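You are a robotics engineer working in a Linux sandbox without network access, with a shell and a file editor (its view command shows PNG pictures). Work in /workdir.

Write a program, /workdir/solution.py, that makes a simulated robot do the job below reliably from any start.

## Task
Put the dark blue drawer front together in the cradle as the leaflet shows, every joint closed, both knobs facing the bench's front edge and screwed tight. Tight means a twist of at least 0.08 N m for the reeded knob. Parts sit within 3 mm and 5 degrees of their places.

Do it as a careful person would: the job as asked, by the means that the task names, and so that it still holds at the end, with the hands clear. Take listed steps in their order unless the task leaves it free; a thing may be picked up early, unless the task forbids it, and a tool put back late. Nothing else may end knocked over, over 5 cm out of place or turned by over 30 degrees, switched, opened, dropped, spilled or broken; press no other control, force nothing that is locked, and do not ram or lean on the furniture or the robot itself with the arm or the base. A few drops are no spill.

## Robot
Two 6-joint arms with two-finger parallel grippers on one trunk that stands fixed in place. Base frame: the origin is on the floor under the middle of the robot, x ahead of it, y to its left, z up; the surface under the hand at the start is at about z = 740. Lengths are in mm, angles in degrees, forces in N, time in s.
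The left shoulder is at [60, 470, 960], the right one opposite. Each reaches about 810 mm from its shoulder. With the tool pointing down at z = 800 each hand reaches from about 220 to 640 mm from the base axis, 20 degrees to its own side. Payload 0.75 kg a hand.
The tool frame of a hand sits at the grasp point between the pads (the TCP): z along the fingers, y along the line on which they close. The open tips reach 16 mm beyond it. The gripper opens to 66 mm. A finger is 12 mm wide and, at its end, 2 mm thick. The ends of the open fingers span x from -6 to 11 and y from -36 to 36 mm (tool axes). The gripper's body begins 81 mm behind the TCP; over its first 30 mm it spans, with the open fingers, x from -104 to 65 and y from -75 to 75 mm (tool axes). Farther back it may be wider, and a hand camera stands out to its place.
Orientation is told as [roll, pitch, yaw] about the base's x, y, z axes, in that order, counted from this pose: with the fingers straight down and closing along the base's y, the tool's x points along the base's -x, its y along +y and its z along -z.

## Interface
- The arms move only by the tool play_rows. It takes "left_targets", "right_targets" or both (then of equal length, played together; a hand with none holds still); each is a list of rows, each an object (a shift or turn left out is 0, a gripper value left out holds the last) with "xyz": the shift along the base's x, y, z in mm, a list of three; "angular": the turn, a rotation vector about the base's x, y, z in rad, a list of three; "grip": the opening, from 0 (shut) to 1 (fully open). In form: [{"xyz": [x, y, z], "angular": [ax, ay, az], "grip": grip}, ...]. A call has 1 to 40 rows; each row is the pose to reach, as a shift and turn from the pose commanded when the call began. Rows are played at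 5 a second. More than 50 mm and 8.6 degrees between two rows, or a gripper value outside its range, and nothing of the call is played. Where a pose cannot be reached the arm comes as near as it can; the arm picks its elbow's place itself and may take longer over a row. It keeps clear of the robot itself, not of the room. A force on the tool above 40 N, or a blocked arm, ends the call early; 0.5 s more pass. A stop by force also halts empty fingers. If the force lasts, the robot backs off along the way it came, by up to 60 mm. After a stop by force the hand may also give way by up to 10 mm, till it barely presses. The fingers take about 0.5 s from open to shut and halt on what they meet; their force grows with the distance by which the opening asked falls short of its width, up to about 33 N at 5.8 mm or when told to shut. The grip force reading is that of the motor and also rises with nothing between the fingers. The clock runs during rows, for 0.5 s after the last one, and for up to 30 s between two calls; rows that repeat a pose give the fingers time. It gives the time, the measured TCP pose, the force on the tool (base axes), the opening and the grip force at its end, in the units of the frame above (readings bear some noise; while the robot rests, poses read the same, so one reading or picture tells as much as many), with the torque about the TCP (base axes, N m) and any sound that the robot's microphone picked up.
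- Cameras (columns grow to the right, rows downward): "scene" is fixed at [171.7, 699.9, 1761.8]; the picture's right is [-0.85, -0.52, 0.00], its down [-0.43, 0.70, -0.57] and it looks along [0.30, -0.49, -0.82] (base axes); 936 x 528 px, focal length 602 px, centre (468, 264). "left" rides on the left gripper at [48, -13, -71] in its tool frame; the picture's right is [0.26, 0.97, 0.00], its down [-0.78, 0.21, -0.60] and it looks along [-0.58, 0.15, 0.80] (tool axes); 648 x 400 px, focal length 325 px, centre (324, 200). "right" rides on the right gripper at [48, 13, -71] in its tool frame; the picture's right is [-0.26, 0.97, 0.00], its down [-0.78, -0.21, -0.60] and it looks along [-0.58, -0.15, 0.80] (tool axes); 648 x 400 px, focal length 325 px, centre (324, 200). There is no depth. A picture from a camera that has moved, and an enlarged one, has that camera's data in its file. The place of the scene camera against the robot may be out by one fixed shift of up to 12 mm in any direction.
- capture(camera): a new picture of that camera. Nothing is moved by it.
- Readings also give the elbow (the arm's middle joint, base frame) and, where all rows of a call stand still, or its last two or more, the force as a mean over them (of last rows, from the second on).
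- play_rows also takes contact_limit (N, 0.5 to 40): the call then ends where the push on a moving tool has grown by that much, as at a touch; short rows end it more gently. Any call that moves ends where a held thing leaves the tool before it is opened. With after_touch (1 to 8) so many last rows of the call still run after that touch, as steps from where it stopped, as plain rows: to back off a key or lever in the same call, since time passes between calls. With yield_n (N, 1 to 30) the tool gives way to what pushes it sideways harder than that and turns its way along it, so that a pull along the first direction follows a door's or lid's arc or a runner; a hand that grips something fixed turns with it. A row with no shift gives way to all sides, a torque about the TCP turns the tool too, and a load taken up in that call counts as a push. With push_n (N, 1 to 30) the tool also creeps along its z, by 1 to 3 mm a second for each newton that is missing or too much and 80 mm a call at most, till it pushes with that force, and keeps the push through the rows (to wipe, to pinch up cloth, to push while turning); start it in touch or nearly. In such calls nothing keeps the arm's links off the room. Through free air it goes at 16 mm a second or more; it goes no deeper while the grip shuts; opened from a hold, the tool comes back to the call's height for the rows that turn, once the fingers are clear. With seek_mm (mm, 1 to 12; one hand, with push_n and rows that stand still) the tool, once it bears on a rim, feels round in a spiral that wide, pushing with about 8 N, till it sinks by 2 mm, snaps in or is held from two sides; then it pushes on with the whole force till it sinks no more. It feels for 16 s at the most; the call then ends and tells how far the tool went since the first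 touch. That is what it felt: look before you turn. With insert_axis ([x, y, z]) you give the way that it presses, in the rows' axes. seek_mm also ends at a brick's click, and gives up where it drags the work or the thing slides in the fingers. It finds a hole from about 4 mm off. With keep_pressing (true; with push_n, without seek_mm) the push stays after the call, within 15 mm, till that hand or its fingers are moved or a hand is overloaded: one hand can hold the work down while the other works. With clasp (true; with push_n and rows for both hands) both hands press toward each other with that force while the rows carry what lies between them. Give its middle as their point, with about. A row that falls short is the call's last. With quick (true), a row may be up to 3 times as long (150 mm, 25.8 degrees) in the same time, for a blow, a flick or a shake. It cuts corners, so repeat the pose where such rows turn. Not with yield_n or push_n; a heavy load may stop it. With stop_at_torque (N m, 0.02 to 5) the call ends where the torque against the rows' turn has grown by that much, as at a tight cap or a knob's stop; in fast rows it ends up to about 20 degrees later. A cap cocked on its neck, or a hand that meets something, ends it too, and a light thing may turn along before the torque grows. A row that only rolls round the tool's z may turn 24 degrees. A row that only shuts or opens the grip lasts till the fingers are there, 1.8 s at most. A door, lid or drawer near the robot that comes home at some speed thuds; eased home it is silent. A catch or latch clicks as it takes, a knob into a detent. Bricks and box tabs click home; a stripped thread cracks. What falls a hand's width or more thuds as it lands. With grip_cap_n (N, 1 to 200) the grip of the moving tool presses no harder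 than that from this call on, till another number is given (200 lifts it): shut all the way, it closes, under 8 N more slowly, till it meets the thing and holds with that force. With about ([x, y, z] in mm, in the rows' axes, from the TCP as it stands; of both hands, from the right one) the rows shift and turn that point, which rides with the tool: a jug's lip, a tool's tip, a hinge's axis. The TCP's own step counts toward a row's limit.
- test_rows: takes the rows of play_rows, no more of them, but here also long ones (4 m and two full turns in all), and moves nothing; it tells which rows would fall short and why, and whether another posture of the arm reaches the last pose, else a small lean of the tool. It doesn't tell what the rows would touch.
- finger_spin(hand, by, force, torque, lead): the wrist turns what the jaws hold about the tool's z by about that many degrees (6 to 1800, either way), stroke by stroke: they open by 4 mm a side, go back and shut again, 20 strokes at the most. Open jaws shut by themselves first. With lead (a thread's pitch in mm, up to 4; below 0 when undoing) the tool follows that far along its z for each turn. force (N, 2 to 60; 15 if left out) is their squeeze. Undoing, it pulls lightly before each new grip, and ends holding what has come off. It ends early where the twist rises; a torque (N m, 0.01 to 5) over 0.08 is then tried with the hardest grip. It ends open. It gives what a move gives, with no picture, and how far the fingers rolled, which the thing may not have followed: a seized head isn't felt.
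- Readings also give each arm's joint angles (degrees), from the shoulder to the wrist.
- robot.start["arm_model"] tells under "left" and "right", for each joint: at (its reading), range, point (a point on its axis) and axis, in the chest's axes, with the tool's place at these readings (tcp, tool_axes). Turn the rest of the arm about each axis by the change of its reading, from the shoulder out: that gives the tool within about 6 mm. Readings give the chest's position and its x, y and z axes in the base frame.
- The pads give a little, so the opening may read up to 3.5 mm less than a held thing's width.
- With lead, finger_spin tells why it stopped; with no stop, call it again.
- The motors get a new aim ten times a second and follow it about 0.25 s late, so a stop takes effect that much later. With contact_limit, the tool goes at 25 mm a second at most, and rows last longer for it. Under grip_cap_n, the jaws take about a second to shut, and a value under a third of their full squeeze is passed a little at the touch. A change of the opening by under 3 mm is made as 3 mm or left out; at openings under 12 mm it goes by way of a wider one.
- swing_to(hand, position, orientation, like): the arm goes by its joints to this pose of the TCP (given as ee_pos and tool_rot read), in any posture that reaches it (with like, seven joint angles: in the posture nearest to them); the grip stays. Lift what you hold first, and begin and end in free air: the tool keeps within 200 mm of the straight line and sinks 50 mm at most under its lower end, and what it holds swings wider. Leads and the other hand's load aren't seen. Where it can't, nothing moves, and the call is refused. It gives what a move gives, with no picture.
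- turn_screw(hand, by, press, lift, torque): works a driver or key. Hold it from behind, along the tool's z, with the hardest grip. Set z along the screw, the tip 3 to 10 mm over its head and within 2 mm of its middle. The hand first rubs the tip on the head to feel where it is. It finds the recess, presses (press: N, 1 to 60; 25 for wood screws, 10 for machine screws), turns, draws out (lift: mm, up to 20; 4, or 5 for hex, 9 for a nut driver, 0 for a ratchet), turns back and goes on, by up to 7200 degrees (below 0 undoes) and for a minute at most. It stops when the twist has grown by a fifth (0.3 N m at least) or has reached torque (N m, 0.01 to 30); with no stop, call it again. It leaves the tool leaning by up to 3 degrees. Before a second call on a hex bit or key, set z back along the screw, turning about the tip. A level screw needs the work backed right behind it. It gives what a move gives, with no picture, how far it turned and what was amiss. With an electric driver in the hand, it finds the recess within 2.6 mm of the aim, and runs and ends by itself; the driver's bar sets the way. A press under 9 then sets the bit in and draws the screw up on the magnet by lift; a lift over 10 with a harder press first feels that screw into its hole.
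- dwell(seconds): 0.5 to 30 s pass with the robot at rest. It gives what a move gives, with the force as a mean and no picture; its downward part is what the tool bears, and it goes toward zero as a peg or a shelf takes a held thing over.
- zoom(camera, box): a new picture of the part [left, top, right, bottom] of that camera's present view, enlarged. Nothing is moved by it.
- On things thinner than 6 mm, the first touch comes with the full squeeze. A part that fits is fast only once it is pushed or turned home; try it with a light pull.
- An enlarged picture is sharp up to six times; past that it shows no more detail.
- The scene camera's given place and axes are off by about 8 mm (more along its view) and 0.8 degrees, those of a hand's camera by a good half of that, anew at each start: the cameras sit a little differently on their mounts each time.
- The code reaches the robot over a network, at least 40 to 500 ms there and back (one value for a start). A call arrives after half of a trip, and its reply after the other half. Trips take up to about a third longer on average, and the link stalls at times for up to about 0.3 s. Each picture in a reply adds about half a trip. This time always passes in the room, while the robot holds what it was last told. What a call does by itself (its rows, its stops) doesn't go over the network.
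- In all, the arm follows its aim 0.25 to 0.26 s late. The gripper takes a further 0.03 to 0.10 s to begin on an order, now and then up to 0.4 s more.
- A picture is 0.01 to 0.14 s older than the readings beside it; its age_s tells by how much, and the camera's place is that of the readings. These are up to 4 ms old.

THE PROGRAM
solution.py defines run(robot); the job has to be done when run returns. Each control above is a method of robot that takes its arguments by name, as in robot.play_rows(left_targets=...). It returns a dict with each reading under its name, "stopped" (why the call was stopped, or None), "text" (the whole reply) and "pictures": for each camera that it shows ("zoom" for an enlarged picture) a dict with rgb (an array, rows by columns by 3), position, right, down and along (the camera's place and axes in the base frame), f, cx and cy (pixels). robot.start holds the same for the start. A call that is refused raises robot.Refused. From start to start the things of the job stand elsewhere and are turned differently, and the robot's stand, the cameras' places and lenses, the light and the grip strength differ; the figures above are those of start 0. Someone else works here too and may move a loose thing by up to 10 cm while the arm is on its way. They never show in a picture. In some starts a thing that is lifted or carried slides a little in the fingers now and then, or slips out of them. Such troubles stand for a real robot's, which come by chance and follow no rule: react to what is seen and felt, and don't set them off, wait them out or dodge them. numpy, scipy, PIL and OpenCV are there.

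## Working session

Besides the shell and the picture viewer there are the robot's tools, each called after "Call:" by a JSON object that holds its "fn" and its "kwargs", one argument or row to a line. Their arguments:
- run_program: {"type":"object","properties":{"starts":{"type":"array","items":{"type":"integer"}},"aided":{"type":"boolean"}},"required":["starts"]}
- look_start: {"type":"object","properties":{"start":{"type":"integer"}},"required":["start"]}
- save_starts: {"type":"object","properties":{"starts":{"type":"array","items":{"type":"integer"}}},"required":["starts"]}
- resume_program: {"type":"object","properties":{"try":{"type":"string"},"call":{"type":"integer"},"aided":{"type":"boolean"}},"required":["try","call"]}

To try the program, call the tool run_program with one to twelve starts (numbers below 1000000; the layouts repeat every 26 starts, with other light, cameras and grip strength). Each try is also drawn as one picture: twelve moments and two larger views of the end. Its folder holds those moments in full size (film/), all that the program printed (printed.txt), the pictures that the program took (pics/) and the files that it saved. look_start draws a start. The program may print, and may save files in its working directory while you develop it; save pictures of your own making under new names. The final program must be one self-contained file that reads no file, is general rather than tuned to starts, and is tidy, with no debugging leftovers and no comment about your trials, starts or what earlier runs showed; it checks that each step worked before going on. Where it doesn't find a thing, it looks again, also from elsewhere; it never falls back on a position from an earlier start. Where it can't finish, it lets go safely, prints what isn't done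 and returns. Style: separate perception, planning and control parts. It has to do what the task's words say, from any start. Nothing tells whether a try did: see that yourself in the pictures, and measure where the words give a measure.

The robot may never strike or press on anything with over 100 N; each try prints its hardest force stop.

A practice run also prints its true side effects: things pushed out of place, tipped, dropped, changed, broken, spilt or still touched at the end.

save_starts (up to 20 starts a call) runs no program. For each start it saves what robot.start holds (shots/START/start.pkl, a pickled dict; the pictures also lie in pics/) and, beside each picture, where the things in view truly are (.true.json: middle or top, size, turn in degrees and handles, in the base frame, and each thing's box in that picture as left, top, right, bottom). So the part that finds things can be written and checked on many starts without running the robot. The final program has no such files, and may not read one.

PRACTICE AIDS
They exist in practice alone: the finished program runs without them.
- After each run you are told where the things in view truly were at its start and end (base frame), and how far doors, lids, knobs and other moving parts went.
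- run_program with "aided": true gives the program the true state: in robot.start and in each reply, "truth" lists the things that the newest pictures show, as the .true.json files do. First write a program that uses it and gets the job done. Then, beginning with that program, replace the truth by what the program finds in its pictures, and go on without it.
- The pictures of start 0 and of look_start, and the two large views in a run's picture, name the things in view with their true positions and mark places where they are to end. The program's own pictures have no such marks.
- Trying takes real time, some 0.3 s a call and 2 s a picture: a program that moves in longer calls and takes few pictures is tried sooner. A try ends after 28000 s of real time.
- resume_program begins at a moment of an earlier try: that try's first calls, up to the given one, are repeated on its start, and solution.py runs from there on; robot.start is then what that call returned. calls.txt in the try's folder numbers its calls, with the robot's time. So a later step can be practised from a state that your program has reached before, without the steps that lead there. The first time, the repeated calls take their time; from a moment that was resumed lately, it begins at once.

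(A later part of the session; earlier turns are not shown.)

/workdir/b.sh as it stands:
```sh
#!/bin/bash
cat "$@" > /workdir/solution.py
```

```bash
cd /workdir && sed -n 1,345p dev/g_plan.py
```

```text
# ======================================================================================
# Planning: keeping clear of things
# ======================================================================================

USUAL_LOW = np.array([-95, -52, 30, -163, 18, -165]) * DEG
USUAL_HIGH = np.array([97, 62, 165, 163, 108, 165]) * DEG
STRETCH = np.array([6, 6, 3, 6, 6, 6]) * DEG
LEVERS = np.array([750, 750, 550, 330, 350, 200])
AT_WORK, IN_TRANSIT = np.array([7.0, 0.4, -1.0, 0.0]), np.array([25.0, 18.0, 15.0, 55.0])
RANDOM = np.random.default_rng(0)


def strain(q):
    """A cost that grows from 0 to 1 for each joint that nears an end of its usual range."""
    return (np.clip(1 - np.minimum(q - USUAL_LOW, USUAL_HIGH - q) / (22 * DEG), 0, 1) ** 2).sum()


def joint_path(start, waypoints, stride):
    """Joint angles for rows that pass some waypoints, with about `stride` mm between them."""
    path = []
    for end in waypoints:
        count = int(np.linalg.norm((end - start) * LEVERS) / stride) + 1
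        path += [start + (end - start) * k / count for k in range(1, count + 1)] + [end]
        start = end
    return path


def block_distances(points, blocks):
    """The distance of each point from the nearest of some blocks (axes, centres and half sizes)."""
    axes, centres, halves = blocks
    beyond = np.abs((points - centres[:, None]) @ axes) - halves[:, None]
    outside = np.maximum(beyond, 0)
    return (np.sqrt(np.einsum("bpk,bpk->bp", outside, outside)) + np.minimum(beyond.max(2), 0)).min(0)


def stacked(placed):
    """The blocks of some (pose, blocks) pairs as three arrays."""
    rows = [(T[:3, :3], apply(T, centre), half) for T, blocks in placed for centre, half in blocks]
    return [np.array(column) for column in zip(*rows)]


class Arm:
    """An arm at true joint angles q, with its opening and the kind of thing that it holds at `hold`."""

    LINKS = np.array([(1 - t, t, 0) for t in (0.4, 0.6, 0.8, 1)] + [(0, 1 - t, t) for t in (0.17, 0.33, 0.5, 0.67, 0.83)])
    LINK_RADIUS, SHOULDER_RADIUS, LEAST_REACH = 48.0, 125.0, 70.0

    def __init__(self, hand, q, shift, opening, kind=None, hold=None):
        self.hand, self.q, self.shift, self.opening, self.kind, self.hold = hand, q, shift, opening, kind, hold
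        self.posture = Posture(hand, q)
        self.tool = shifted(self.posture.tool, shift)

    def at(self, q):
        return Arm(self.hand, q, self.shift, self.opening, self.kind, self.hold)

    def reaching(self, tool, slack=0.0):
        """The arm with its tool at this pose, or None if that is out of its usual range."""
        q = joint_angles(self.hand, shifted(tool, -self.shift))
        if q is None or (q < USUAL_LOW - slack).any() or (q > USUAL_HIGH + slack).any():
            return None
        return self.at(q)

    def holding(self, opening, kind=None, hold=None):
        return Arm(self.hand, self.q, self.shift, opening, kind, hold)

    def balls(self):
        """Centres and radii that cover the links, the hand, the fingers and the load, and where these start."""
        joints = np.array([self.posture.shoulder, self.posture.elbow, self.posture.wrist]) + self.shift
        spheres = HAND_SPHERES[self.hand]
        local = [spheres[:, :3]] + [probes + side * self.opening / 2 * EY for side, probes in FINGER_PROBES.items()]
        centres = np.vstack([self.LINKS @ joints, apply(self.tool, np.vstack(local))])
        starts = [0, len(self.LINKS) + len(spheres), len(centres)]
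        centres = np.vstack([centres, apply(self.tool @ self.hold, self.kind.probes) if self.kind else [1e4 * (EX + EZ)]])
        radii = np.zeros(len(centres))
        radii[:starts[1]] = np.r_[np.full(len(self.LINKS), self.LINK_RADIUS), spheres[:, 3]]
        return centres, radii, starts

    def from_itself(self):
        """How far the hand and its load are from the robot's own body, and the wrist from being over the shoulder."""
        (centres, radii, starts), posture, links = self.balls, self.posture, len(self.LINKS)
        outer = np.r_[starts[1] - 4:starts[1], starts[2]:len(centres)]
        from_links = (cdist(centres[outer], centres[:links - 1]).min(1) - radii[outer]).min() - self.LINK_RADIUS
        from_trunk = np.minimum(np.linalg.norm(centres - posture.shoulder, axis=1) - self.SHOULDER_RADIUS, centres[:, 0])
        reach = (posture.wrist - posture.shoulder) @ cross(posture.axes[1], EZ)
        return min(from_links, (from_trunk - radii)[links:].min(), reach - self.LEAST_REACH)

    def from_arm(self, arm):
        """The distance of each of this arm's balls from another arm and its load."""
        centres, radii, starts = arm.balls
        distances = (cdist(self.balls[0], centres[:starts[2]]) - np.maximum(radii[:starts[2]], 4)).min(1)
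        distances[:self.balls[2][1]] -= 6
        if arm.kind:
            distances = np.minimum(distances, block_distances(self.balls[0], stacked([(arm.tool @ arm.hold, arm.kind.blocks)])))
        return distances


class Room:
    """What stands still round the work: the robot's stand, the bench with its ends, and the leaflet."""

    YS = np.arange(-1000.0, 1001, 20)
    FLOOR = [PLATFORM, (np.array([BENCH_FRONT + 500, 0, BENCH_Z - 50]), np.array([500, 1500, 50]))]

    def __init__(self, middle, leaflet=None, used=None):
        """Where the leaflet isn't known, the bench counts as free only as far back as the points `used` lie on it."""
        self.middle, self.margins = middle, 2
        self.back = np.full(len(self.YS), 520.0 if leaflet is None else 790.0)
        self.placed = [(np.eye(4), self.FLOOR)] + [(leaflet, LEAFLET.blocks)] * (leaflet is not None)
        if leaflet is None and used is not None:
            aside = np.maximum(np.abs(self.YS[:, None] - used[:, 1]) - 60, 0)
            self.back = np.maximum((used[:, 0] + 15 - 0.5 * aside).max(1), np.median(used[:, 0]) + 60)

    def widen(self):
        """Gives up half of the margin that is kept from the leaflet, or from where it may be; twice at most."""
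        if self.margins:
            self.margins, self.back = self.margins - 1, self.back + 10
            self.placed[1:] = [(T @ pose(None, 10 * EX), blocks) for T, blocks in self.placed[1:]]

    def within(self, points):
        """How far some points are from the ends and the back of the free space."""
        x, y, z = points.T
        behind = 0.9 * (np.interp(y, self.YS, self.back) - x) + 0.45 * (z - BENCH_Z)
        return np.minimum(760 - np.abs(y - self.middle), np.maximum(behind, z - 1030))


class Workspace:
    """What the arms must keep clear of: the room, the things and each other."""

    def __init__(self, things, arms, room):
        """things maps each thing that isn't held to its pose."""
        self.things, self.arms, self.room = things, arms, room
        self.blocks = stacked(room.placed + [(T, thing.kind.blocks) for thing, T in things.items()])

    def with_thing(self, thing, T=None):
        """The same with a thing put elsewhere, or taken away."""
        things = {t: P for t, P in {**self.things, thing: T}.items() if P is not None}
        return Workspace(things, self.arms, self.room)

    def with_arms(self, *arms):
        return Workspace(self.things, arms, self.room)

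    def clearance(self, arm):
        """The free distance round an arm's body, its fingers and its load, and how far over the bench the load is."""
        centres, radii, starts = arm.balls
        free = np.minimum(block_distances(centres, self.blocks), self.room.within(centres))
        for near in self.arms:
            if near.hand != arm.hand:
                free = np.minimum(free, arm.from_arm(near))
        clear = np.minimum.reduceat(free - radii, starts)
        clear[0] = min(clear[0], arm.from_itself() + 10)
        return np.r_[clear, centres[starts[2]:, 0].mean() - BENCH_FRONT if arm.kind else np.inf]

    def along(self, arm, tools, need, slack=0.0):
        """The arm at each of some tool poses and its least clearance; None if one is out of reach or too tight."""
        arms = []
        for tool in tools:
            there = arm.reaching(tool, slack)
            if there is None or arms and np.abs(there.q - arms[-1].q).max() > 2:
                return None
            arms.append(there)
        least = np.full(4, np.inf)
        for step in arms:
            least = np.minimum(least, self.clearance(step))
            if (least < need).any():
                return None
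        return arms, least

    def stroke(self, arm):
        """The angles of the last joint between which the hand can roll freely, in the clockwise order."""
        ends, need = [], min(18, self.clearance(arm)[0] - 1)
        for step in np.array([-1, 1]) * SIDE[arm.hand] * 6 * DEG:
            q = arm.q
            while abs(q[5] + step) < 168 * DEG and self.clearance(arm.at(q + step * np.eye(6)[5]))[0] > need:
                q = q + step * np.eye(6)[5]
            ends.append(q[5])
        return ends

    def _share_free(self, arm, start, end, need):
        """The share of a straight move of the joints that is free."""
        length, done, safe = np.abs(end - start) @ LEVERS + 1e-6, 0.0, 0.0
        while True:
            spare = (self.clearance(arm.at(start + done * (end - start))) - need).min()
            if spare < 0:
                return safe
            if done == 1:
                return 1.0
            safe, done = done, min(1.0, done + max(1.5 * spare, 20) / length)

    def route(self, arm, goal):
        """Joint angles that lead the arm to the goal by free straight moves, or None."""
        need = np.minimum(IN_TRANSIT, np.minimum(self.clearance(arm), self.clearance(arm.at(goal))) - 2)
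        if self._share_free(arm, arm.q, goal, need) == 1:
            return [goal]
        routes = itertools.takewhile(bool, (self._detour(arm, goal, need) for _ in range(5 if arm.kind else 2)))
        return min(routes, key=lambda route: self._risk(arm, route), default=None)

    @staticmethod
    def _risk(arm, route):
        """A cost for a route's length, the more so where a load that slips out would fall far or out of reach."""
        x, _, z = np.array([arm.at(q).tool[:3, 3] for q in joint_path(arm.q, route, 50)]).T
        return (1 + np.maximum(np.abs(x - 460) - 100, 0) / 40 + np.maximum(z - 900, 0) / 150).sum()

    def _detour(self, arm, goal, need):
        """A way round what is in between, found by growing a random tree from each end."""
        trees = [[[arm.q]], [[goal]]]
        for count in range(600):
            width = min(0.15 + count / 150, 1) * np.array([0.6, 0.6, 0.6, 1.2, 0.7, 1.5])
            target = arm.q + RANDOM.random() * (goal - arm.q) + width * (RANDOM.normal(size=6) - (0, 0.6, 0.3, 0, 0, 0))
            target, paths = np.clip(target, USUAL_LOW, USUAL_HIGH), {}
            for k in (count % 2, 1 - count % 2):
                path = min(trees[k], key=lambda nodes: np.abs(nodes[-1] - target) @ LEVERS)
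                share = self._share_free(arm, path[-1], target, need)
                if share < 1:
                    share *= 0.8
                target = path[-1] + share * (target - path[-1])
                paths[k] = path + [target]
                if share > 0.05:
                    trees[k].append(paths[k])
            if share == 1:
                return self._shortened(arm, paths[0] + paths[1][-2::-1], need)[1:]
        return None

    def _shortened(self, arm, path, need):
        for _ in range(4):
            k = 1
            while k < len(path) - 1:
                before, after = path[k - 1], path[k + 1]
                eased = (path[k] + (before + after) / 2) / 2
                if self._share_free(arm, before, after, need) == 1:
                    del path[k]
                    continue
                if self._share_free(arm, before, eased, need) == self._share_free(arm, eased, after, need) == 1:
                    path[k] = eased
                k += 1
        return path


# ======================================================================================
# Planning: grasps
# ======================================================================================


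class Grasp:
    """A way to hold a part: the tool's pose in the part's axes, the way in, the part's width there and a cost."""

    squared = None

    def __init__(self, tool, into, width, cost, planned=True):
        self.tool, self.hold, self.into, self.width, self.cost = tool, inverse(tool), into, width, cost
        self.opening, self.planned = min(width + 18, FULL_OPENING), planned

    @property
    def swivels(self):
        """Whether this is a hold on a panel's stud, round which the panel turns easily."""
        return self.width < 6

    def measured(self, hold):
        """The same grasp with the part where it truly sits in the hand."""
        return Grasp(inverse(hold), self.into, self.width, self.cost, False)

    def turned(self, turn):
        """The grasp that a turn of the part's axes makes of this one."""
        return Grasp(turn @ self.tool, turn[:3, :3] @ self.into, self.width, self.cost, self.planned)

    def askew(self, angle):
        """This grasp with the pads at an angle to the part; as they shut, it becomes the grasp `squared`."""
        spot = self.tool @ pose(None, (3.5, 0, 8))
        grasp = self.turned(spot @ pose(rot_x(angle)) @ inverse(spot))
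        grasp.squared, grasp.cost = self, self.cost + 1 + 4 * abs(angle)
        return grasp

    def approach(self, T):
        """The tool's poses on a part at T, and on the way out from there; a level way out soon bends up."""
        way = -T[:3, :3] @ unit(self.into + self.tool[:3, 2])
        level = abs(way[2]) < 0.15 and self.width < 45
        return [shifted(T @ self.tool, by) for by in (0, 20 * way, 22 * way + 45 * EZ if level else 48 * way)]


def pinches(centre, into, closing, room, width, leans, cost=0.0, off_axis=3.5):
    """Grasps on a spot, with fingertips that go `room` beyond it, leaning about the line on which they close."""
    grasps = []
    for flip, lean in itertools.product((-1, 1), {sign * lean * DEG for lean in leans for sign in (-1, 1)}):
        R = rotation(lean * closing) @ axes_from(into, flip * closing)
        beyond = min((room - 5 * abs(np.sin(lean))) / np.cos(lean), 14)
        grasps.append(Grasp(pose(R, centre - R @ (off_axis, 0, 16 - beyond)), into, width, cost + 0.8 * lean ** 2))
    return grasps


def rail_grasps():
    grasps = []
    for s, y in itertools.product((-1, 1), (0, -28, 28)):
        grasps += pinches(np.array([0, y, s * 9]), -s * EZ, EX, 13, 20, (0, 15, 30, 45), abs(y) / 50)
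        grasps += pinches(y * EY, -s * EX, EZ, 7.5, 45, (0, 20, 35), abs(y) / 50)
    return grasps


def upright_grasps():
    grasps = []
    for s in (-1, 1):
        for z in (0, -18, 18):
            grasps += pinches(z * EZ, -s * EX, EY, 7.5, 45, (0, 15, 27, 40), abs(z) / 100)
        grasps += pinches(s * 30 * EZ, -s * EZ, EX, 12, 20, (0, 20, 40, 55, 70))
    return grasps


def panel_grasps():
    grasps = []
    for turn in np.arange(0, 180, 22.5) * DEG:
        grasps += pinches(-11.4 * EX, EX, rot_x(turn) @ EY, 6.4, 5, (0, 15, 28, 40, 47))
    for s in (-1, 1):
        grasps += pinches(s * 43 * EZ, -s * EZ, EX, 12, 8, (0, 20, 35, 50))
    return grasps


def knob_grasps():
    """Grasps on the rim of the cap: from its top, from the side of the foot, and across a knob that has toppled."""
    grasps = pinches(-22 * EX, -EZ, EY, 9, KNOB_WIDTH, (0, 15, 30), 1, 0)
    for closing in (rot_x(turn * DEG) @ EY for turn in range(0, 180, 30)):
        grasps += pinches(-22 * EX, EX, closing, 9, KNOB_WIDTH, (0, 20, 35, 43), 0, 0)
        grasps += pinches(-21 * EX, -EX, closing, 6, KNOB_WIDTH, (0, 20, 35), 0.5, 0)
    return grasps


GRASPS = {"rail": rail_grasps(), "upright": upright_grasps(), "panel": panel_grasps(), "knob": knob_grasps()}
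KNOB_GRIP = 28.5
STEADYING_GRASPS = [grasp for y in range(-160, 161, 40)
                    for grasp in pinches(np.array([0, y, -9]), EZ, EX, 13, 20, (0, 20, 35, 45, 55))]
SCREWING_GRASPS = [Grasp(pose(axes_from(EX, rot_x(turn * DEG) @ EY), -KNOB_GRIP * EX), EX, KNOB_WIDTH, 0)
                   for turn in range(0, 360, 30)]


# ======================================================================================
# Planning: how a part gets to its place
# ======================================================================================


class Slot:
    """A place of the finished front: a pose on another slot's part, reached by going along `way`.

    On its way the part goes into something at each of its entries: a distance from home, with the direction
    in which the fit is close there. The parts in the slots `guides` lead it, a push takes it as far as `stop`,
    and a knob is then started on its thread by way of `rolls`.
    """
```

```bash
cd /workdir && sed -n 346,662p dev/g_plan.py
```

```text
    def __init__(self, title, kind, base, offset, entries, guides=(), way=-EZ, stop=0.0):
        self.title, self.kind, self.base, self.offset, self.way = title, kind, base, offset, way
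        self.entries, self.depth, self.guides, self.stop = entries, max(entries, default=0), guides, stop
        self.thing, self.fast, self.rolls = None, False, [roll * DEG for roll in (30, 60, 90) if kind is KNOB]
        self.family = "upright" if kind in (STILE, MUNTIN) else kind.name

    def nominal(self, cradle):
        """The part's pose in the finished front, for a cradle at this pose."""
        return self.base.nominal(cradle) @ self.offset if self.base else cradle

    def leading_points(self):
        """The points of the part that enter first."""
        ahead = self.kind.probes @ (self.way @ self.offset[:3, :3])
        return self.kind.probes[ahead > ahead.max() - 1]

    def raised(self, lift):
        """The part's pose on its base when it is still so far from home."""
        return shifted(self.offset, -lift * self.way)

    def staging(self):
        """The part's pose on its base at the end of its way through free air."""
        return shifted(self.raised(self.depth + 12), (25 + 25 * self.way[0]) * EZ)

    def socket(self, poses):
        """The pose that the base would have if the guides, whose poses are given by thing, stood on it exactly."""
        if not self.guides:
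            return poses(self.base.thing)
        points = np.array([(0, y, z) for z in (-60, 60) for y in (-12, 12)])
        return best_fit(np.vstack([apply(slot.offset, points) for slot in self.guides]),
                        np.vstack([apply(poses(slot.thing), points) for slot in self.guides]),
                        np.tile([0.1, 0.1, 1, 1], len(self.guides)))

    def grooved(self, lift):
        """Whether the slot's tenons are well in their groove so far from home; the work then leans with the hand."""
        return TENON in self.entries and lift < TENON - 5

    def upright_socket(self, poses, cradle):
        """The socket as it would be if the work stood upright."""
        upright = self.base.nominal(cradle)
        T = inverse(upright) @ self.socket(poses)
        return upright @ pose(rot_x(rotation_vector(T[:3, :3])[0]), T[:3, 3] * (0, 1, 1))

    def nudges(self, entry):
        """The shifts with which to try an entry, one after the other."""
        close = self.entries[entry]
        return [a * close + b * cross(self.way, close)
                for a, b in ((0, 0), (0, 0), (0, 0), (1.6, 0), (-1.6, 0), (0, 1.6), (0, -1.6), (3, 0), (-3, 0))]


def assembly():
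    """The leaflet's steps, each a list of slots; the first slot is the cradle itself."""
    height, mortise = (RAIL_HEIGHT + UPRIGHT_HEIGHT) / 2, {TENON: EX, TENON - GROOVE: EY}
    cradle = Slot("cradle", CRADLE, None, None, {})
    rail = Slot("bottom rail", RAIL, cradle, pose(None, (PLATE + RAIL_HEIGHT / 2) * EZ), {22: EX})
    stiles = [Slot(hand + " stile", STILE, rail, pose(rot_z(np.pi * (s < 0)), (0, -s * STILE_Y, height)), mortise)
              for hand, s in SIDE.items()]
    muntin = Slot("muntin", MUNTIN, rail, pose(None, height * EZ), mortise)
    panels = [Slot(hand + " panel", PANEL, rail, pose(None, (0, -s * PANEL_Y, height)), {129: EY, 109: EX}, [stile, muntin])
              for (hand, s), stile in zip(SIDE.items(), stiles)]
    top = Slot("top rail", RAIL, rail, shifted(HALF_TURN_X, 2 * height * EZ), mortise, stiles + [muntin])
    knobs = [Slot(hand + " knob", KNOB, panel, pose(None, -4 * EX), {STUD: EZ}, way=EX, stop=THREAD - 1)
             for hand, panel in zip(SIDE, panels)]
    return [[cradle], [rail], stiles, [muntin], panels, [top], knobs]


class Option:
    """A way to do something with one hand, and what it costs."""

    def __init__(self, cost, arm, grasp, **details):
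        self.cost, self.arm, self.grasp = cost, arm, grasp
        self.__dict__.update(details)


def cheapest(options):
    return min((option for option in options if option), key=lambda option: option.cost, default=None)


def effort(arms, clear):
    """The cost of some postures and of their least clearance."""
    return max(strain(arm.q) for arm in arms) + 1.5 * np.exp(-(clear[0] - AT_WORK[0]) / 12)


class Planner:
    """Chooses hands, grasps and meeting places for one part that is to go into one slot."""

    def __init__(self, space, thing, slot=None, avoid=()):
        self.space, self.arms = space.with_arms(*avoid).with_thing(thing), {arm.hand: arm for arm in space.arms}
        self.thing, self.slot, self.grasps, self.start = thing, slot, GRASPS[thing.family], space.things.get(thing)

    def reach(self, hand, grasp, T, slack=0.0):
        """Going in to the part at T with open fingers, or out again. Fingers that have held it are clear of it."""
        arm, tools = self.arms[hand].holding(grasp.opening), grasp.approach(T)
        if not arm.reaching(tools[0], slack):
            return None
        going = (self.space.with_thing(self.thing, T) if grasp.planned else self.space).along(arm, tools, AT_WORK, slack)
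        return going and Option(grasp.cost + effort(*going), going[0][-1], grasp, at=going[0][0])

    def pick(self, hand, grasp, T, slack=0.0):
        """Taking the part from where it rests at T."""
        option = self.reach(hand, grasp, T, slack)
        lifting = option and self.space.along(option.at.holding(grasp.width, self.thing.kind, grasp.hold),
                                              [shifted(T @ grasp.tool, 45 * EZ)], AT_WORK, slack)
        if not lifting:
            return None
        option.cost += max(strain(lifting[0][0].q) - strain(option.at.q), 0)
        return option

    def put(self, hand, grasp, slack=0.0):
        """The best way to bring the part home in this grasp; `turn` is the symmetry that it uses."""
        slot, options = self.slot, []
        if slot.kind is KNOB and grasp.tool[0, 2] < np.cos(28 * DEG):
            return None
        arm, base = self.arms[hand].holding(grasp.width, slot.kind, grasp.hold), self.space.things[slot.base.thing]
        poses = [slot.offset, slot.staging(), slot.raised(slot.depth / 2), slot.raised(slot.depth + 12)]
        poses += [slot.offset @ pose(rot_x(roll)) for roll in slot.rolls]
        for turn in slot.kind.symmetries:
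            going = self.space.along(arm, [base @ T @ turn @ grasp.tool for T in poses], AT_WORK - (0, 0, np.inf, 0), slack)
            leaving = going and self.reach(hand, grasp, base @ poses[-1 if slot.kind is KNOB else 0] @ turn, slack)
            if leaving:
                options.append(Option(max(effort(*going), leaving.cost - grasp.cost), going[0][1], grasp, turn=turn))
        return cheapest(options)

    def puts(self):
        """The ways to bring the part home, by hand and grasp; stretched if there are no others."""
        for slack in (0, STRETCH / 2) if self.slot else ():
            options = list(filter(None, (self.put(hand, grasp, slack) for hand in SIDE for grasp in self.grasps)))
            if options:
                return {(option.arm.hand, option.grasp): option for option in options}
        return {}

    def picks(self, stretching=True):
        """The ways to take the part from where it is, cheapest first; stretched or askew if there are no others."""
        options = [self.pick(hand, grasp, self.start) for hand in SIDE for grasp in self.grasps]
        if stretching and not any(options):
            options = [self.pick(hand, grasp.askew(angle * DEG), self.start, STRETCH)
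                       for hand in SIDE for grasp in self.grasps for angle in (0, -7, 7, -14, 14)]
        return sorted(filter(None, options), key=lambda option: option.cost)

    def direct(self, picks):
        """The best of some picks after which the same hand can put the part home."""
        return cheapest(Option(pick.cost + self.puts[key].cost, pick.arm, pick.grasp) for pick in picks
                        if (key := (pick.arm.hand, pick.grasp.squared or pick.grasp)) in self.puts)

    def best_pick(self):
        """The pick that leads home best: directly, through the other hand, or else by way of the bench."""
        picks = self.picks()
        options = [self.direct(picks)]
        if not options[0] or options[0].cost > 2:
            for hand in SIDE:
                for pick in [pick for pick in picks if pick.arm.hand == hand][:8]:
                    meeting = self.handover(hand, pick.grasp.squared or pick.grasp, 150)
                    if meeting:
                        options.append(Option(1.5 + pick.cost + meeting.cost, pick.arm, pick.grasp))
        return cheapest(options) or cheapest(Option(pick.cost + 6, pick.arm, pick.grasp) for pick in picks)

    def handover(self, hand, grasp, tries=700):
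        """Where the part, held in this grasp, can pass to the other hand in a grasp that leads home.

        A knob that only this hand can put home passes all the same, to be laid down the right way up.
        """
        takers = [put for (taker, _), put in self.puts.items() if taker != hand]
        if not takers and self.thing.kind is KNOB:
            takers = self.puts.values()
        takers = sorted((put for put in takers if not put.grasp.swivels and self._compatible(hand, grasp, put.grasp)),
                        key=lambda put: put.cost + put.grasp.cost)[:10]
        giver, taker, meetings = self.arms[hand].holding(grasp.width, self.thing.kind, grasp.hold), self.arms[other(hand)], []
        for _ in range(tries * bool(takers)):
            R = axes_from(RANDOM.normal((0.3, 0.7 * SIDE[hand], -0.5), 0.4), RANDOM.normal(size=3))
            T = pose(R @ grasp.hold[:3, :3], RANDOM.uniform((335, -110, 860), (470, 110, 1060)))
            first = giver.reaching(T @ grasp.tool)
            for put in takers if first else ():
                second = taker.reaching(T @ put.grasp.tool)
                if second:
                    cost = put.cost + put.grasp.cost + strain(first.q) + strain(second.q) + (T[2, 3] - 860) / 400
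                    meetings.append(Option(cost, first, put.grasp, pose=T))
        for meeting in sorted(meetings, key=lambda option: option.cost)[:60]:
            T, taking = meeting.pose, meeting.grasp
            if (self.space.clearance(meeting.arm) < IN_TRANSIT + 5).any():
                continue
            coming = self.space.with_arms(meeting.arm).along(taker.holding(taking.opening), taking.approach(T), AT_WORK + (3, 4, 0, 0))
            holder = coming and coming[0][0].holding(taking.width)
            if coming and self.space.with_arms(holder).along(giver.holding(grasp.opening), grasp.approach(T), AT_WORK):
                return meeting
        return None

    def _compatible(self, hand, grasp, taking):
        """Whether two hands can be on the part in these grasps at once."""
        def points(hand, grasp):
            tips = [probes + side * grasp.opening / 2 * EY for side, probes in FINGER_PROBES.items()]
            balls = np.vstack([HAND_SPHERES[hand] + (0, 0, 0, 7)] + [np.c_[tip, np.full(len(tip), 7)] for tip in tips])
            return apply(grasp.tool, balls[:, :3]), balls[:, 3]

        (a, ra), (b, rb) = points(hand, grasp), points(other(hand), taking)
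        return (cdist(a, b) - ra[:, None] - rb).min() > 3

    def regrasp(self):
        """A hold on the part, which stands in its slot, in which it can be brought home."""
        options = []
        for (hand, _), put in self.puts.items():
            option = self.reach(hand, put.grasp.turned(put.turn), self.start, 4 * DEG)
            options.append(option and Option(option.cost + put.cost, option.arm, option.grasp))
        return cheapest(options)

    def resting_place(self, hand, grasp, is_bare):
        """Where to lay the part down so that it is out of the way and easy to take; with less care if need be."""
        kind, options = self.thing.kind, []
        others = [column[len(Room.FLOOR):] for column in self.space.blocks]
        for count in range(24000):
            careless = count > 14000
            if careless and options or sum(option.cost < 1.6 + len(options) / 40 for option in options) >= 4:
                break
            attitude = kind.rests[count % len(kind.rests)]
            place = RANDOM.uniform((BENCH_FRONT + 25, -560, 0), (640, 560, 8 * careless))
            T = pose(rot_z(RANDOM.uniform(-np.pi, np.pi)) @ attitude,
                     place + (0, self.space.room.middle, BENCH_Z - (kind.shape.points @ attitude[2]).min()))
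            points = apply(T, kind.probes)
            if not is_bare(points) or block_distances(points, others).min() < (8 if careless else 22):
                continue
            down = self.pick(hand, grasp, T, 8 * DEG * careless)
            if down:
                options.append(Option(down.cost + self.onward_cost(T) + abs(place[1]) / 800, down.arm, grasp, pose=T))
        return cheapest(options)

    def onward_cost(self, T):
        """What it costs to go on with the part from where it rests at T: home if that can be, or else a step nearer."""
        picks = filter(None, (self.pick(*key, T) for key in self.puts or itertools.product(SIDE, self.grasps)))
        onward = (self.direct if self.slot else cheapest)(picks)
        if onward:
            return onward.cost
        ways = {tuple(grasp.into) for _, grasp in self.puts}
        return 5 if any(self.pick(hand, grasp, T) for hand in SIDE for grasp in self.grasps if tuple(grasp.into) in ways) else 7


def rail_hold(space, rail, hand, y, avoid=()):
    """How a hand can take hold of the top rail of the front, near a given y."""
    planner = Planner(space, rail, None, avoid)
    options = [option for grasp in STEADYING_GRASPS if (option := planner.reach(hand, grasp, planner.start))]
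    for option in options:
        option.cost += abs(option.at.tool[1, 3] - y) / 150
    return cheapest(options)


def screwing(space, slot, rail, cradle):
    """How to screw a slot's knob tight: an option for the hand that turns it, and one for the other on the top rail."""
    panel = slot.base.nominal(cradle)
    planner, turners = Planner(space.with_thing(slot.base.thing, panel), slot.thing), []
    for hand, grasp in itertools.product(SIDE, SCREWING_GRASPS):
        option = planner.reach(hand, grasp, panel @ slot.raised(THREAD / 2), 8 * DEG)
        if option:
            start, end = planner.space.stroke(option.at)
            option.cost += 3 - abs(end - start) + 0.3 * abs(option.at.q[5] - (start + end) / 2)
            option.sweep = [option.at.at(np.r_[option.at.q[:5], roll]) for roll in np.linspace(start, end, 7)]
            turners.append(option)
    plans = []
    for turner in filter(None, (cheapest(option for option in turners if option.arm.hand == hand) for hand in SIDE)):
        holder = rail_hold(space, rail, other(turner.arm.hand), turner.at.tool[1, 3] + 30, turner.sweep + [turner.arm])
        plans.append((turner.cost + (holder.cost if holder else 6), turner, holder))
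    return min(plans, key=lambda plan: plan[0])[1:] if plans else (None, None)


def built(space, slots, cradle):
    """The workspace as it will be when some more slots are filled."""
    for slot in slots:
        if not slot.thing:
            space = space.with_thing(Thing(slot.title, slot.family, slot.kind), slot.nominal(cradle))
    return space


def shut_in(space, thing, slots, cradle):
    """Whether a loose part lies where some slots are, or would be hard to take once they are filled."""
    T = space.things[thing]
    places = stacked([(shifted(slot.nominal(cradle), lift * EZ), slot.kind.blocks) for slot in slots for lift in (0, 30)])
    if block_distances(apply(T, thing.kind.probes), places).min() < 8:
        return True
    later = cheapest(Planner(built(space, slots, cradle), thing).picks(stretching=False))
    if later and later.cost < 1.5:
        return False
    now = cheapest(Planner(space, thing).picks())
    return bool(now) and (not later or later.cost > now.cost + 0.5)


def obstacles(space, thing):
    """The loose parts without which a part could be taken."""
    T = space.things[thing]
    return [part for part, there in space.things.items() if part is not thing and not part.placed
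            and gap(there, T)[0] < 320 and Planner(space.with_thing(part), thing).picks()]


def viewpoint(space, arm, mount, points, hidden, facing=None, across=None, nearest=130, suits=None):
    """A posture from which the arm's camera sees some points.

    hidden(arm, eye) tells the share of them that is hidden. The camera stands within 50 degrees of the
    direction `facing`, and rather at a right angle to the direction `across`; `suits` can rule directions out.
    """
    centre, options = points.mean(0), []
    aim = rot_x(-12 * DEG)
    for _ in range(2500):
        direction, distance = unit(RANDOM.normal(size=3)), nearest * RANDOM.uniform(1, 1.8) ** 2
        direction[2] = abs(direction[2])
        if facing is not None:
            direction = unit(facing + 0.75 * direction)
        camera = pose(axes_from(-direction, RANDOM.normal(size=3)) @ aim, centre + distance * direction)
        there = (not suits or suits(direction)) and arm.reaching(camera @ inverse(mount))
        if there:
            cost = distance / 200 + strain(there.q) + np.abs(there.q - arm.q) @ LEVERS / 2500
            cost += direction[2] ** 2 + (0 if across is None else 1.5 * (direction @ across) ** 2)
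            options.append(Option(cost, there, None, eye=camera[:3, 3]))
    best = None
    for option in sorted(options, key=lambda option: option.cost):
        if best and option.cost > best.cost:
            break
        if (space.clearance(option.arm) > IN_TRANSIT + 3).all():
            option.cost += 4 * hidden(option.arm, option.eye)
            best = cheapest([best, option])
    return best and best.arm
```

```bash
cd /workdir && cat exp/names.py; ./b.sh dev/[a-k]_*.py; awk 'length>125 {print FILENAME": "FNR": "length}' dev/[a-k]_*.py; awk 'length>120' solution.py | wc -l; awk 'length>130' solution.py
```

```text
# undefined globals and unused definitions in a built file
import sys, dis, builtins, types, re, collections
src=open(sys.argv[1] if len(sys.argv)>1 else '/workdir/solution.py').read(); code=compile(src,'s','exec'); g={'__name__':'s'}; exec(code,g)
def walk(c):
    yield c
    for k in c.co_consts:
        if isinstance(k,types.CodeType): yield from walk(k)
for c in walk(code):
    for i in dis.get_instructions(c):
        if i.opname=='LOAD_GLOBAL' and i.argval not in g and not hasattr(builtins,i.argval): print('undefined',i.argval,c.co_name)
n=collections.Counter(re.findall(r'\w+',src))
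print('used once:',[w for w in set(re.findall(r'(?:def|class) (\w+)',src))|set(re.findall(r'\b[A-Z][A-Z_]{2,}\b',src)) if n[w]==1 and not w.startswith('__')])
attrs=set(re.findall(r'self\.(\w+)\(',src)); print('no such method:',[a for a in attrs if not re.search(r'def %s\b'%a,src)])
print('long lines',sum(len(l)>130 for l in src.split('\n')),'lines',src.count('\n'))
dev/e_search.py: 78: 127
dev/e_search.py: 93: 127
dev/g_plan.py: 96: 128
dev/g_plan.py: 513: 126
dev/g_plan.py: 527: 135
dev/g_plan.py: 578: 128
dev/j_skills.py: 138: 129
dev/j_skills.py: 222: 126
dev/j_skills.py: 233: 131
dev/j_skills.py: 246: 129
dev/k_job.py: 89: 126
48
            coming = self.space.with_arms(meeting.arm).along(taker.holding(taking.opening), taking.approach(T), AT_WORK + (3, 4, 0, 0))
        scene.seat(thing, slot.base.thing, inverse(scene.pose(slot.base.thing)) @ slot.socket(scene.pose) @ slot.raised(slot.stop))
```

```bash
cd /workdir && cat dev/c_edges.py dev/e_search.py
```

```text
# ======================================================================================
# Perception: pictures, and the edges that a model should show in them
# ======================================================================================


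class Picture:
    """A picture as brightness, warmth (red less blue) and green, in units of the bench's brightness."""

    def __init__(self, raw, balance=None):
        rgb = raw["rgb"].astype(np.float32)
        sparse = rgb[::4, ::4].reshape(-1, 3)
        level = sparse.mean(1)
        if balance is None:
            light = sparse[(level >= np.percentile(level, 75)) & (sparse.max(1) < 252)]
            balance = np.median(light / light.mean(1, keepdims=True), axis=0) if len(light) else np.ones(3)
        self.balance = balance
        mix = np.array([[1 / 3, 1 / 3, 1 / 3], [1, 0, -1], [-0.5, 1, -0.5]]) / balance
        mix /= max(np.percentile(level, 90), 110)
        self.channels = cv2.GaussianBlur(cv2.transform(rgb, mix.astype(np.float32)), (0, 0), 0.7)
        self.f, self.centre = raw["f"], np.array([raw["cx"], raw["cy"]]) - 0.5
        self.size = np.array(rgb.shape[1::-1])

    def pixels(self, camera, points):
        """Where points appear for a camera pose, and their depths."""
        local = (np.asarray(points) - camera[:3, 3]) @ camera[:3, :3]
        return self.f * local[..., :2] / np.maximum(local[..., 2:], 1e-3) + self.centre, local[..., 2]

    def rays(self, camera, pixels):
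        """The lines of sight through pixels, scaled to a depth of 1."""
        flat = (pixels - self.centre) / self.f
        return np.concatenate([flat, np.ones_like(flat[..., :1])], axis=-1) @ camera[:3, :3].T

    def shows(self, pixels, margin=0):
        return np.all((pixels >= margin) & (pixels <= self.size - 1 - margin), axis=-1)

    def read(self, pixels):
        return cv2.remap(self.channels, pixels.astype(np.float32), None, cv2.INTER_LINEAR,
                         borderMode=cv2.BORDER_REPLICATE)


def first_hits(eye, rays, placed):
    """For rays from the eye: the depth, body number, solid number and material of what each meets first."""
    depth = np.full(len(rays), np.inf)
    body, part, material = np.full((3, len(rays)), -1)
    directions = unit(rays)
    for b, (T, shape) in enumerate(placed):
        origin = (eye - T[:3, 3]) @ T[:3, :3]
        local = None
        for k, solid in enumerate(shape.solids):
            to_centre = T[:3, :3] @ (solid.centre - origin)
            beyond = to_centre @ to_centre - solid.radius ** 2
            near = np.flatnonzero(directions @ to_centre > (np.sqrt(beyond) if beyond > 0 else -np.inf))
            if not len(near):
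                continue
            if local is None:
                local = rays @ T[:3, :3]
            slope = solid.planes[:, :3] @ local[near].T
            slope[slope == 0] = 1e-12
            t = -(solid.planes[:, :3] @ origin + solid.planes[:, 3])[:, None] / slope
            enter = np.where(slope < 0, t, -np.inf).max(0)
            hit = (enter < np.where(slope > 0, t, np.inf).min(0)) & (enter > 0) & (enter < depth[near])
            near = near[hit]
            depth[near], body[near], part[near], material[near] = enter[hit], b, k, solid.material
    return depth, body, part, material


class Edges:
    """Points on the visible edges of some bodies in one picture, and what the picture shows across them."""

    CANDIDATES = 3

    def __init__(self, picture, camera, placed, wanted, spacing):
        self.picture = picture
        rows = np.vstack([np.zeros((0, 12))] + [self._sample(camera, *placed[b], b, spacing) for b in wanted])
        self.local, points, tangents = rows[:, 0:3], rows[:, 3:6], rows[:, 6:9]
        self.body, solid, crease = rows[:, 9].astype(int), rows[:, 10].astype(int), rows[:, 11] > 0
        self.pixels, self.depth = picture.pixels(camera, points)
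        along = unit(picture.pixels(camera, points + 0.1 * tangents)[0] - self.pixels)
        self.normal = np.c_[along[:, 1], -along[:, 0]]
        keep = self._classify(camera, placed, points, solid, crease)
        for name in ("local", "body", "pixels", "depth", "normal", "weights", "blur", "firm", "sure"):
            setattr(self, name, getattr(self, name)[keep])

    def _sample(self, camera, T, shape, number, spacing):
        """Rows of local point, point, tangent, body, solid and crease flag, evenly spaced in the picture."""
        picture = self.picture
        relative = inverse(camera) @ T
        sight = unit(inverse(relative)[:3, 3] - (shape.starts + shape.ends) / 2)
        a, b = (sight * shape.normal_a).sum(1), (sight * shape.normal_b).sum(1)
        shown = np.where((a > b)[:, None], shape.normal_a, shape.normal_b)
        mirroring = (np.abs(shown).max(1) > 0.999) & (np.maximum(a, b) < 0.17) & (np.maximum(a, b) > 0.03) & shape.glossy
        chosen = np.flatnonzero(np.where(shape.is_crease, np.minimum(a, b) > 0.08, (a * b < 0) & ~mirroring))
        flip = np.sign((cross(shape.normal_a + shape.normal_b, shape.ends - shape.starts) * -sight).sum(1))[chosen]
        start, end = shape.starts[chosen], shape.ends[chosen]
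        p, q = apply(relative, start), apply(relative, end)
        low, high = -picture.centre / picture.f, (picture.size - 1 - picture.centre) / picture.f
        walls = np.array([[1, 0, -low[0]], [0, 1, -low[1]], [-1, 0, high[0]], [0, -1, high[1]]])
        dp, dq = p @ walls.T, q @ walls.T
        crossing = dp / np.where(dp == dq, 1e-12, dp - dq)
        t0, t1 = np.where(dp < 0, crossing, 0).max(1), np.where(dq < 0, crossing, 1).min(1)
        inside = (t0 < t1) & ~((dp < 0) & (dq < 0)).any(1)
        p, q = p + t0[:, None] * (q - p), p + t1[:, None] * (q - p)
        zp, zq = np.maximum(p[:, 2], 1e-3), np.maximum(q[:, 2], 1e-3)
        length = picture.f * np.linalg.norm(p[:, :2] / zp[:, None] - q[:, :2] / zq[:, None], axis=1)
        count = np.where(inside, length / spacing + (chosen * 0.618) % 1, 0).astype(int)
        edge = np.repeat(np.arange(len(count)), count)
        s = (np.arange(len(edge)) - np.repeat(np.cumsum(count) - count, count) + 0.5) / count[edge]
        s = s * zp[edge] / (s * zp[edge] + (1 - s) * zq[edge])
        span = (end - start)[edge]
        local = start[edge] + (t0[edge] + s * (t1 - t0)[edge])[:, None] * span
        tangents = unit(span) @ T[:3, :3].T * np.where(flip[edge] < 0, -1, 1)[:, None]
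        return np.c_[local, apply(T, local), tangents, np.full(len(edge), number),
                     shape.owner[chosen][edge], shape.is_crease[chosen][edge]]

    def _classify(self, camera, placed, points, solid, crease):
        """Finds what lies on both sides of each point, and from that the change of colour to expect."""
        n = len(points)
        side = np.vstack([self.pixels - 1.5 * self.normal, self.pixels + 3.0 * self.normal])
        depth, body, part, material = first_hits(camera[:3, 3], self.picture.rays(camera, side), placed)
        own = (body == np.tile(self.body, 2)) & (part == np.tile(solid, 2))
        inner, outer, behind = material[:n], material[n:], depth[n:] - self.depth
        slack = 2 + 8 * self.depth / self.picture.f
        keep = own[:n] & self.picture.shows(self.pixels, 3) & np.where(crease, own[n:], behind > -slack)
        keep &= crease | (inner != outer) | (behind > 5)
        self.weights = CONTRAST[inner, outer]
        self.firm = self.weights.any(1) | (crease & (inner == BRASS))
        keep &= self.firm | np.isin(inner, (PAINT, WOOD))
        self.blur = np.where(self.firm, np.where(inner == BRASS, 0.15, 0.08), np.where(crease, 0.5, 0.3))
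        self.blur[(behind < slack) & ~crease] = 0.4
        self.sure = self.firm & (outer != ROBOT) & ~((outer == WOOD) & (behind < 45)) & ((inner != ROBOT) | (outer != PAINT))
        return keep

    def strength(self, change, level):
        """How well changes of colour about some levels (one row of each for each point) agree with the expected ones."""
        light = level[..., :1] + 0.08
        change = change / light
        change[..., 1:] -= change[..., :1] * level[..., 1:] / light
        expected = np.einsum("nkc,nc->nk", change, self.weights)
        return np.where(self.weights.any(1)[:, None], expected, np.hypot(0.6 * change[..., 0], change[..., 1]))

    def agreement(self, shifts, width):
        """How well all points together lie on edges of some width, for each column of their shifts."""
        places, half = self.pixels[:, None] + shifts, self.normal[:, None] * width
        outer, inner = self.picture.read(places + half), self.picture.read(places - half)
        return np.clip(self.strength(outer - inner, (outer + inner) / 2), 0, np.where(self.firm, 0.3, 0.1)[:, None]).sum(0)

    def search(self, reach, spacing):
        """Finds the clearest few edges within reach (pixels) along each point's normal."""
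        steps = np.arange(-reach - 4, reach + 5)
        line = self.pixels[:, None] + steps[:, None] * self.normal[:, None]
        along = (self.normal[:, ::-1] * (1, -1))[:, None] * min(spacing / 4, 2.0)
        profile = sum(self.picture.read(line + k * along) for k in (-1, 0, 1)) / 3
        response = self.strength(profile[:, 4:-2] - profile[:, 2:-4], (profile[:, 6:] + profile[:, :-6]) / 2)
        before, here, after = response[:, :-2], response[:, 1:-1], response[:, 2:]
        peak = (here >= before) & (here > after) & (here > 0.04) & self.picture.shows(line[:, 4:-4], 1)
        score = np.where(peak, here, 0)
        best = np.argsort(-score, axis=1)[:, :self.CANDIDATES]
        fraction = 0.5 * (after - before) / np.maximum(2 * here - before - after, 1e-6)
        self.offsets = np.take_along_axis(steps[4:-4] + np.clip(fraction, -0.5, 0.5), best, 1)
        score = np.take_along_axis(score, best, 1)
        self.scores = np.minimum(score / 0.14, 1) * score / np.maximum(score[:, :1], 1e-6)

    def linearise(self, camera, poses):
        """Each point's shift in the picture since it was sampled, and the twist rates of both its coordinates."""
        points = np.zeros_like(self.local)
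        for b in np.unique(self.body):
            points[self.body == b] = apply(poses[b], self.local[self.body == b])
        pixels, depth = self.picture.pixels(camera, points)
        flat = (pixels - self.picture.centre) / self.picture.f
        rate = (camera[:3, :2].T - flat[:, :, None] * camera[:3, 2]) * (self.picture.f / depth)[:, None, None]
        return pixels - self.pixels, np.concatenate([cross(points[:, None], rate), rate], axis=-1)

    def misfit(self, shift, tolerance):
        """The way from each point to its likeliest edge, in pixels, and how far that edge is trusted."""
        ways = self.offsets - (shift * self.normal).sum(1)[:, None]
        trust = self.scores / (1 + (ways / tolerance[:, None]) ** 2) ** 2
        best = trust.argmax(1)[:, None]
        return np.take_along_axis(ways, best, 1)[:, 0], np.take_along_axis(trust, best, 1)[:, 0]



# ======================================================================================
# Perception: finding things anywhere on the bench
# ======================================================================================


def silhouette(picture, camera, placed):
    """A mask of the pixels that some (pose, shape) pairs cover."""
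    mask = np.zeros(picture.size[::-1], np.uint8)
    for T, shape in placed:
        for solid in shape.solids:
            points = apply(inverse(camera) @ T, solid.points)
            a, b = points[solid.edges[:, 0]], points[solid.edges[:, 1]]
            cut = (a[:, 2] < 20) != (b[:, 2] < 20)
            share = (20 - a[cut, 2:]) / (b[cut, 2:] - a[cut, 2:])
            points = np.vstack([points[points[:, 2] >= 20], a[cut] + share * (b[cut] - a[cut])])
            if len(points) > 2:
                pixels = np.clip(picture.pixels(np.eye(4), points)[0], -30000, 30000).astype(np.int32)
                cv2.fillConvexPoly(mask, cv2.convexHull(pixels), 1)
    return mask


class BenchMap:
    """Some pictures laid over the bench: at a chosen height, where it shows paint, wood, brass or paper."""

    CELL = 3.0
    XS, YS = np.arange(BENCH_FRONT - 30, 830, CELL), np.arange(-780, 820, CELL)

    def __init__(self, sights):
        """Each sight is a picture, its camera's pose and the mask of what hides the bench in it."""
        self.layers, self.maps = [], {}
        grid = self._grid(BENCH_Z)[15::6, ::6]
        for picture, camera, hidden in sights:
            free = 1 - cv2.dilate(hidden, np.ones((7, 7), np.uint8))
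            pixels, depth = picture.pixels(camera, grid)
            pixels = pixels[picture.shows(pixels) & (depth > 0)].astype(int)
            pixels = pixels[free[pixels[:, 1], pixels[:, 0]] > 0]
            if len(pixels) > 5:
                colours = self._colours(picture.channels, picture.channels[pixels[:, 1], pixels[:, 0]])
                self.layers.append((picture, camera, colours * free[..., None]))

    @staticmethod
    def _colours(channels, samples):
        bench = np.median(samples[samples[:, 0] >= np.median(samples[:, 0])], axis=0)
        light = channels[..., 0] / bench[0]
        warmth = channels[..., 1] / (channels[..., 0] + 0.02) - bench[1] / (bench[0] + 0.02)
        green = channels[..., 2] / (channels[..., 0] + 0.02) - bench[2] / (bench[0] + 0.02)
        paint = np.clip((-warmth - 0.1) / 0.1, 0, 1) * (light < 0.8) * (green < 0.15)
        wood = np.clip((warmth - 0.12) / 0.1, 0, 1) * (light > 0.35)
        brass = np.clip((warmth - 0.55) / 0.2, 0, 1) * (light > 0.1)
        paper = np.clip(-warmth / 0.07, 0, 1)
        layers = paint, wood * (1 - brass), np.maximum(brass, 0.6 * wood), paper, np.ones_like(light)
        return np.dstack(layers).astype(np.float32)

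    def _grid(self, height):
        return np.stack([*np.meshgrid(self.XS, self.YS, indexing="ij"), np.full((len(self.XS), len(self.YS)), height)], -1)

    def at(self, height):
        """Maps of the four colours from -1 (not there) through 0 (unseen) to 1."""
        if height not in self.maps:
            grid, total = self._grid(height), 0
            for picture, camera, colours in self.layers:
                pixels, depth = picture.pixels(camera, grid)
                steepness = (camera[2, 3] - height) / np.linalg.norm(grid - camera[:3, 3], axis=-1)
                weight = (depth > 0) * np.maximum(steepness, 0) ** 4 * np.minimum(picture.f / np.abs(depth), 1)
                total = total + weight[..., None] * cv2.remap(colours, pixels.astype(np.float32), None, cv2.INTER_LINEAR)
            total = total + np.zeros((*grid.shape[:2], 5))
            self.maps[height] = ((2 * total[..., :4] - total[..., 4:]) / (total[..., 4:] + 0.003)).astype(np.float32)
        return self.maps[height]

    def bare(self, footprints):
        """Where the bench was seen with nothing on it or near, or nothing but things with these outlines."""
        colour, known = self.at(BENCH_Z + 10)[..., :3].max(-1), np.zeros((len(self.XS), len(self.YS)), np.uint8)
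        for points in footprints:
            cv2.fillConvexPoly(known, cv2.convexHull(self.cells(points)[:, ::-1].astype(np.int32)), 1)
        near = cv2.dilate(known, np.ones((15, 15), np.uint8)) > 0
        return cv2.erode(((colour < -0.3) | (near & (colour < 0.3)) | (known > 0)).astype(np.uint8), np.ones((5, 5), np.uint8))

    @classmethod
    def cells(cls, points):
        return ((points[:, :2] - (cls.XS[0], cls.YS[0])) / cls.CELL).astype(int)

    def leaflet(self):
        """The pose of the leaflet's lower edge at which its sheet covers the most paper; None if there is too little."""
        def marks(places):
            turn, scores = places[:, 2:] * DEG, 0
            points = np.dstack([places[:, :1] + np.cos(turn) * x - np.sin(turn) * y,
                                places[:, 1:2] + np.sin(turn) * x + np.cos(turn) * y, 0 * turn + z + BENCH_Z])
            for picture, camera, colours in self.layers:
                pixels, depth = picture.pixels(camera, points.astype(np.float32))
                paper = cv2.blur(colours[..., 3] - 0.35 * colours[..., 4], (7, 7))
                scores = scores + (cv2.remap(paper, pixels.astype(np.float32), None, cv2.INTER_LINEAR) * (depth > 0)) @ weights
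            return scores

        grid = np.array(list(itertools.product([0], np.arange(-250, 251, 25) * 1.0, np.arange(-37, 335, 24.7))))
        inside = (np.abs(grid[:, 1]) < SHEET[0] / 2) & (np.abs(grid[:, 2] - SHEET[1] / 2) < SHEET[1] / 2)
        (x, y, z), weights = SHEET_LEAN @ grid.T, np.where(inside, 1, -1) / inside.sum()
        places = np.array(list(itertools.product(range(480, 860, 30), range(-690, 700, 45), range(-30, 31, 12))), float)
        for scale in (1, 0.5, 0.25, 0.12):
            best = places[np.argsort(-marks(places))[:4]]
            places = np.vstack([place + scale * np.array([15, 22, 6]) * (np.indices((3, 3, 3)).reshape(3, -1).T - 1)
                                for place in best])
        scores = marks(places)
        x, y, turn = places[scores.argmax()]
        return pose(rot_z(turn * DEG) @ SHEET_LEAN, (x, y, BENCH_Z)) if scores.max() > 0.35 else None

    def match(self, pattern, count):
        """The best few (score, pose) pairs of a pattern."""
        values = self.at(pattern.height)[..., pattern.colour]
        rows, columns = np.nonzero(cv2.erode(values, np.ones((3, 3))) > 0.3)
        if not len(rows):
            return []
        border = pattern.reach // 2
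        top, left = max(rows.min() - border, 0), max(columns.min() - border, 0)
        values = values[top:rows.max() + border + 1, left:columns.max() + border + 1]
        scores = np.array([cv2.filter2D(values, -1, kernel, borderType=cv2.BORDER_CONSTANT)
                           for kernel in pattern.kernels])
        best, turn, found = scores.max(0), scores.argmax(0), []
        for _ in range(count):
            i, j = np.unravel_index(best.argmax(), best.shape)
            place = pose(rot_z(pattern.turns[turn[i, j]]), (self.XS[top + i], self.YS[left + j], BENCH_Z))
            found.append((best[i, j], place @ pattern.rest))
            cv2.circle(best, (int(j), int(i)), int(pattern.apart / self.CELL), -1.0, -1)
        return found


class Pattern:
    """What a thing shows from above when it rests in some way: patches of its colour, and a rim without."""

    def __init__(self, kind, attitude, lift, height, colour, patches, turns, apart, least=0.4):
        self.kind, self.colour, self.apart, self.least = kind, colour, apart, least
        self.rest, self.height, self.turns = pose(attitude, lift * EZ), BENCH_Z + height, np.array(turns) * DEG
        self.reach = int(max(np.hypot(abs(x) + a / 2 + 12, abs(y) + b / 2 + 12) for x, y, a, b in patches) / BenchMap.CELL)
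        ticks = np.arange(-self.reach, self.reach + 1) * BenchMap.CELL
        xs, ys = np.meshgrid(ticks, ticks, indexing="ij")
        self.kernels = [self._kernel(xs * np.cos(t) + ys * np.sin(t), ys * np.cos(t) - xs * np.sin(t), patches)
                        for t in self.turns]

    @staticmethod
    def _kernel(xs, ys, patches):
        def area(x, y, a, b):
            cover = (np.clip((a / 2 - np.abs(xs - x)) / BenchMap.CELL + 0.5, 0, 1)
                     * np.clip((b / 2 - np.abs(ys - y)) / BenchMap.CELL + 0.5, 0, 1))
            return cover / cover.sum()

        kernel = 0
        for x, y, a, b in patches:
            rim = sum(area(x + s * (a / 2 + 6), y, 8, b) + area(x, y + s * (b / 2 + 6), a, 8) for s in (-1, 1))
            kernel = kernel + (area(x, y, a - 2, b - 2) / 2 - rim / 8) / len(patches)
        return kernel.astype(np.float32)


PATTERNS = {
    "cradle": [Pattern(CRADLE, np.eye(3), 0, 34, 1,
                       [(0, s * 190, 60, 20) for s in (-1, 1)]
                       + [(t * 20.5, s * 125, 20, 70) for s in (-1, 1) for t in (-1, 1)], range(-40, 41, 2), 100, 0.15)],
    "rail": [Pattern(RAIL, np.eye(3), 22.5, 45, 0, [(0, 0, 20, 360)], range(-90, 90, 2), 25),
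             Pattern(RAIL, FACE_UP, 10, 20, 0, [(0, 0, 45, 360)], range(-90, 90, 2), 40)],
    "panel": [Pattern(PANEL, FACE_UP, 10, 14, 0, [(0, 0, 118, 130)], range(-90, 90, 4), 80)],
    "upright": [Pattern(MUNTIN, FACE_UP, 10, 20, 0, [(0, 0, 100, 45)], range(-90, 90, 5), 40),
                Pattern(MUNTIN, rot_x(np.pi / 2), 22.5, 45, 0, [(0, 0, 20, 100)], range(-90, 90, 5), 25)],
    "knob": [Pattern(KNOB, FACE_UP, 0, 20, 2, [(0, 0, 26, 26)], (0, 45), 25)],
}


def tumbled(kind, T):
    """The poses in which a part that has fallen would show from above much as it does at T."""
    def on_bench(there):
        return shifted(there, (BENCH_Z - apply(there, kind.shape.points)[:, 2].min()) * EZ)

    if kind is KNOB:
        attitudes = [FACE_UP, FACE_DOWN] + [rot_z(turn * DEG) @ TOPPLED for turn in range(0, 360, 30)]
        return [on_bench(pose(R, apply(T, -16 * EX) + 16 * R[:, 0])) for R in attitudes]
    level = np.flatnonzero(np.abs(T[2, :3]) < 0.5)
    spans = np.ptp(kind.shape.points, axis=0)[level[::-1]]
    rises = sorted(itertools.product((0, -20, 20, -40, 40), repeat=2), key=np.linalg.norm)[1:]
    leans = np.arcsin(np.clip(rises / spans, -0.8, 0.8)) @ np.eye(3)[level]
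    return [on_bench(T @ pose(rotation(lean))) for lean in leans] + [shifted(T, lift * EZ) for lift in (20, 40, 57)]
```

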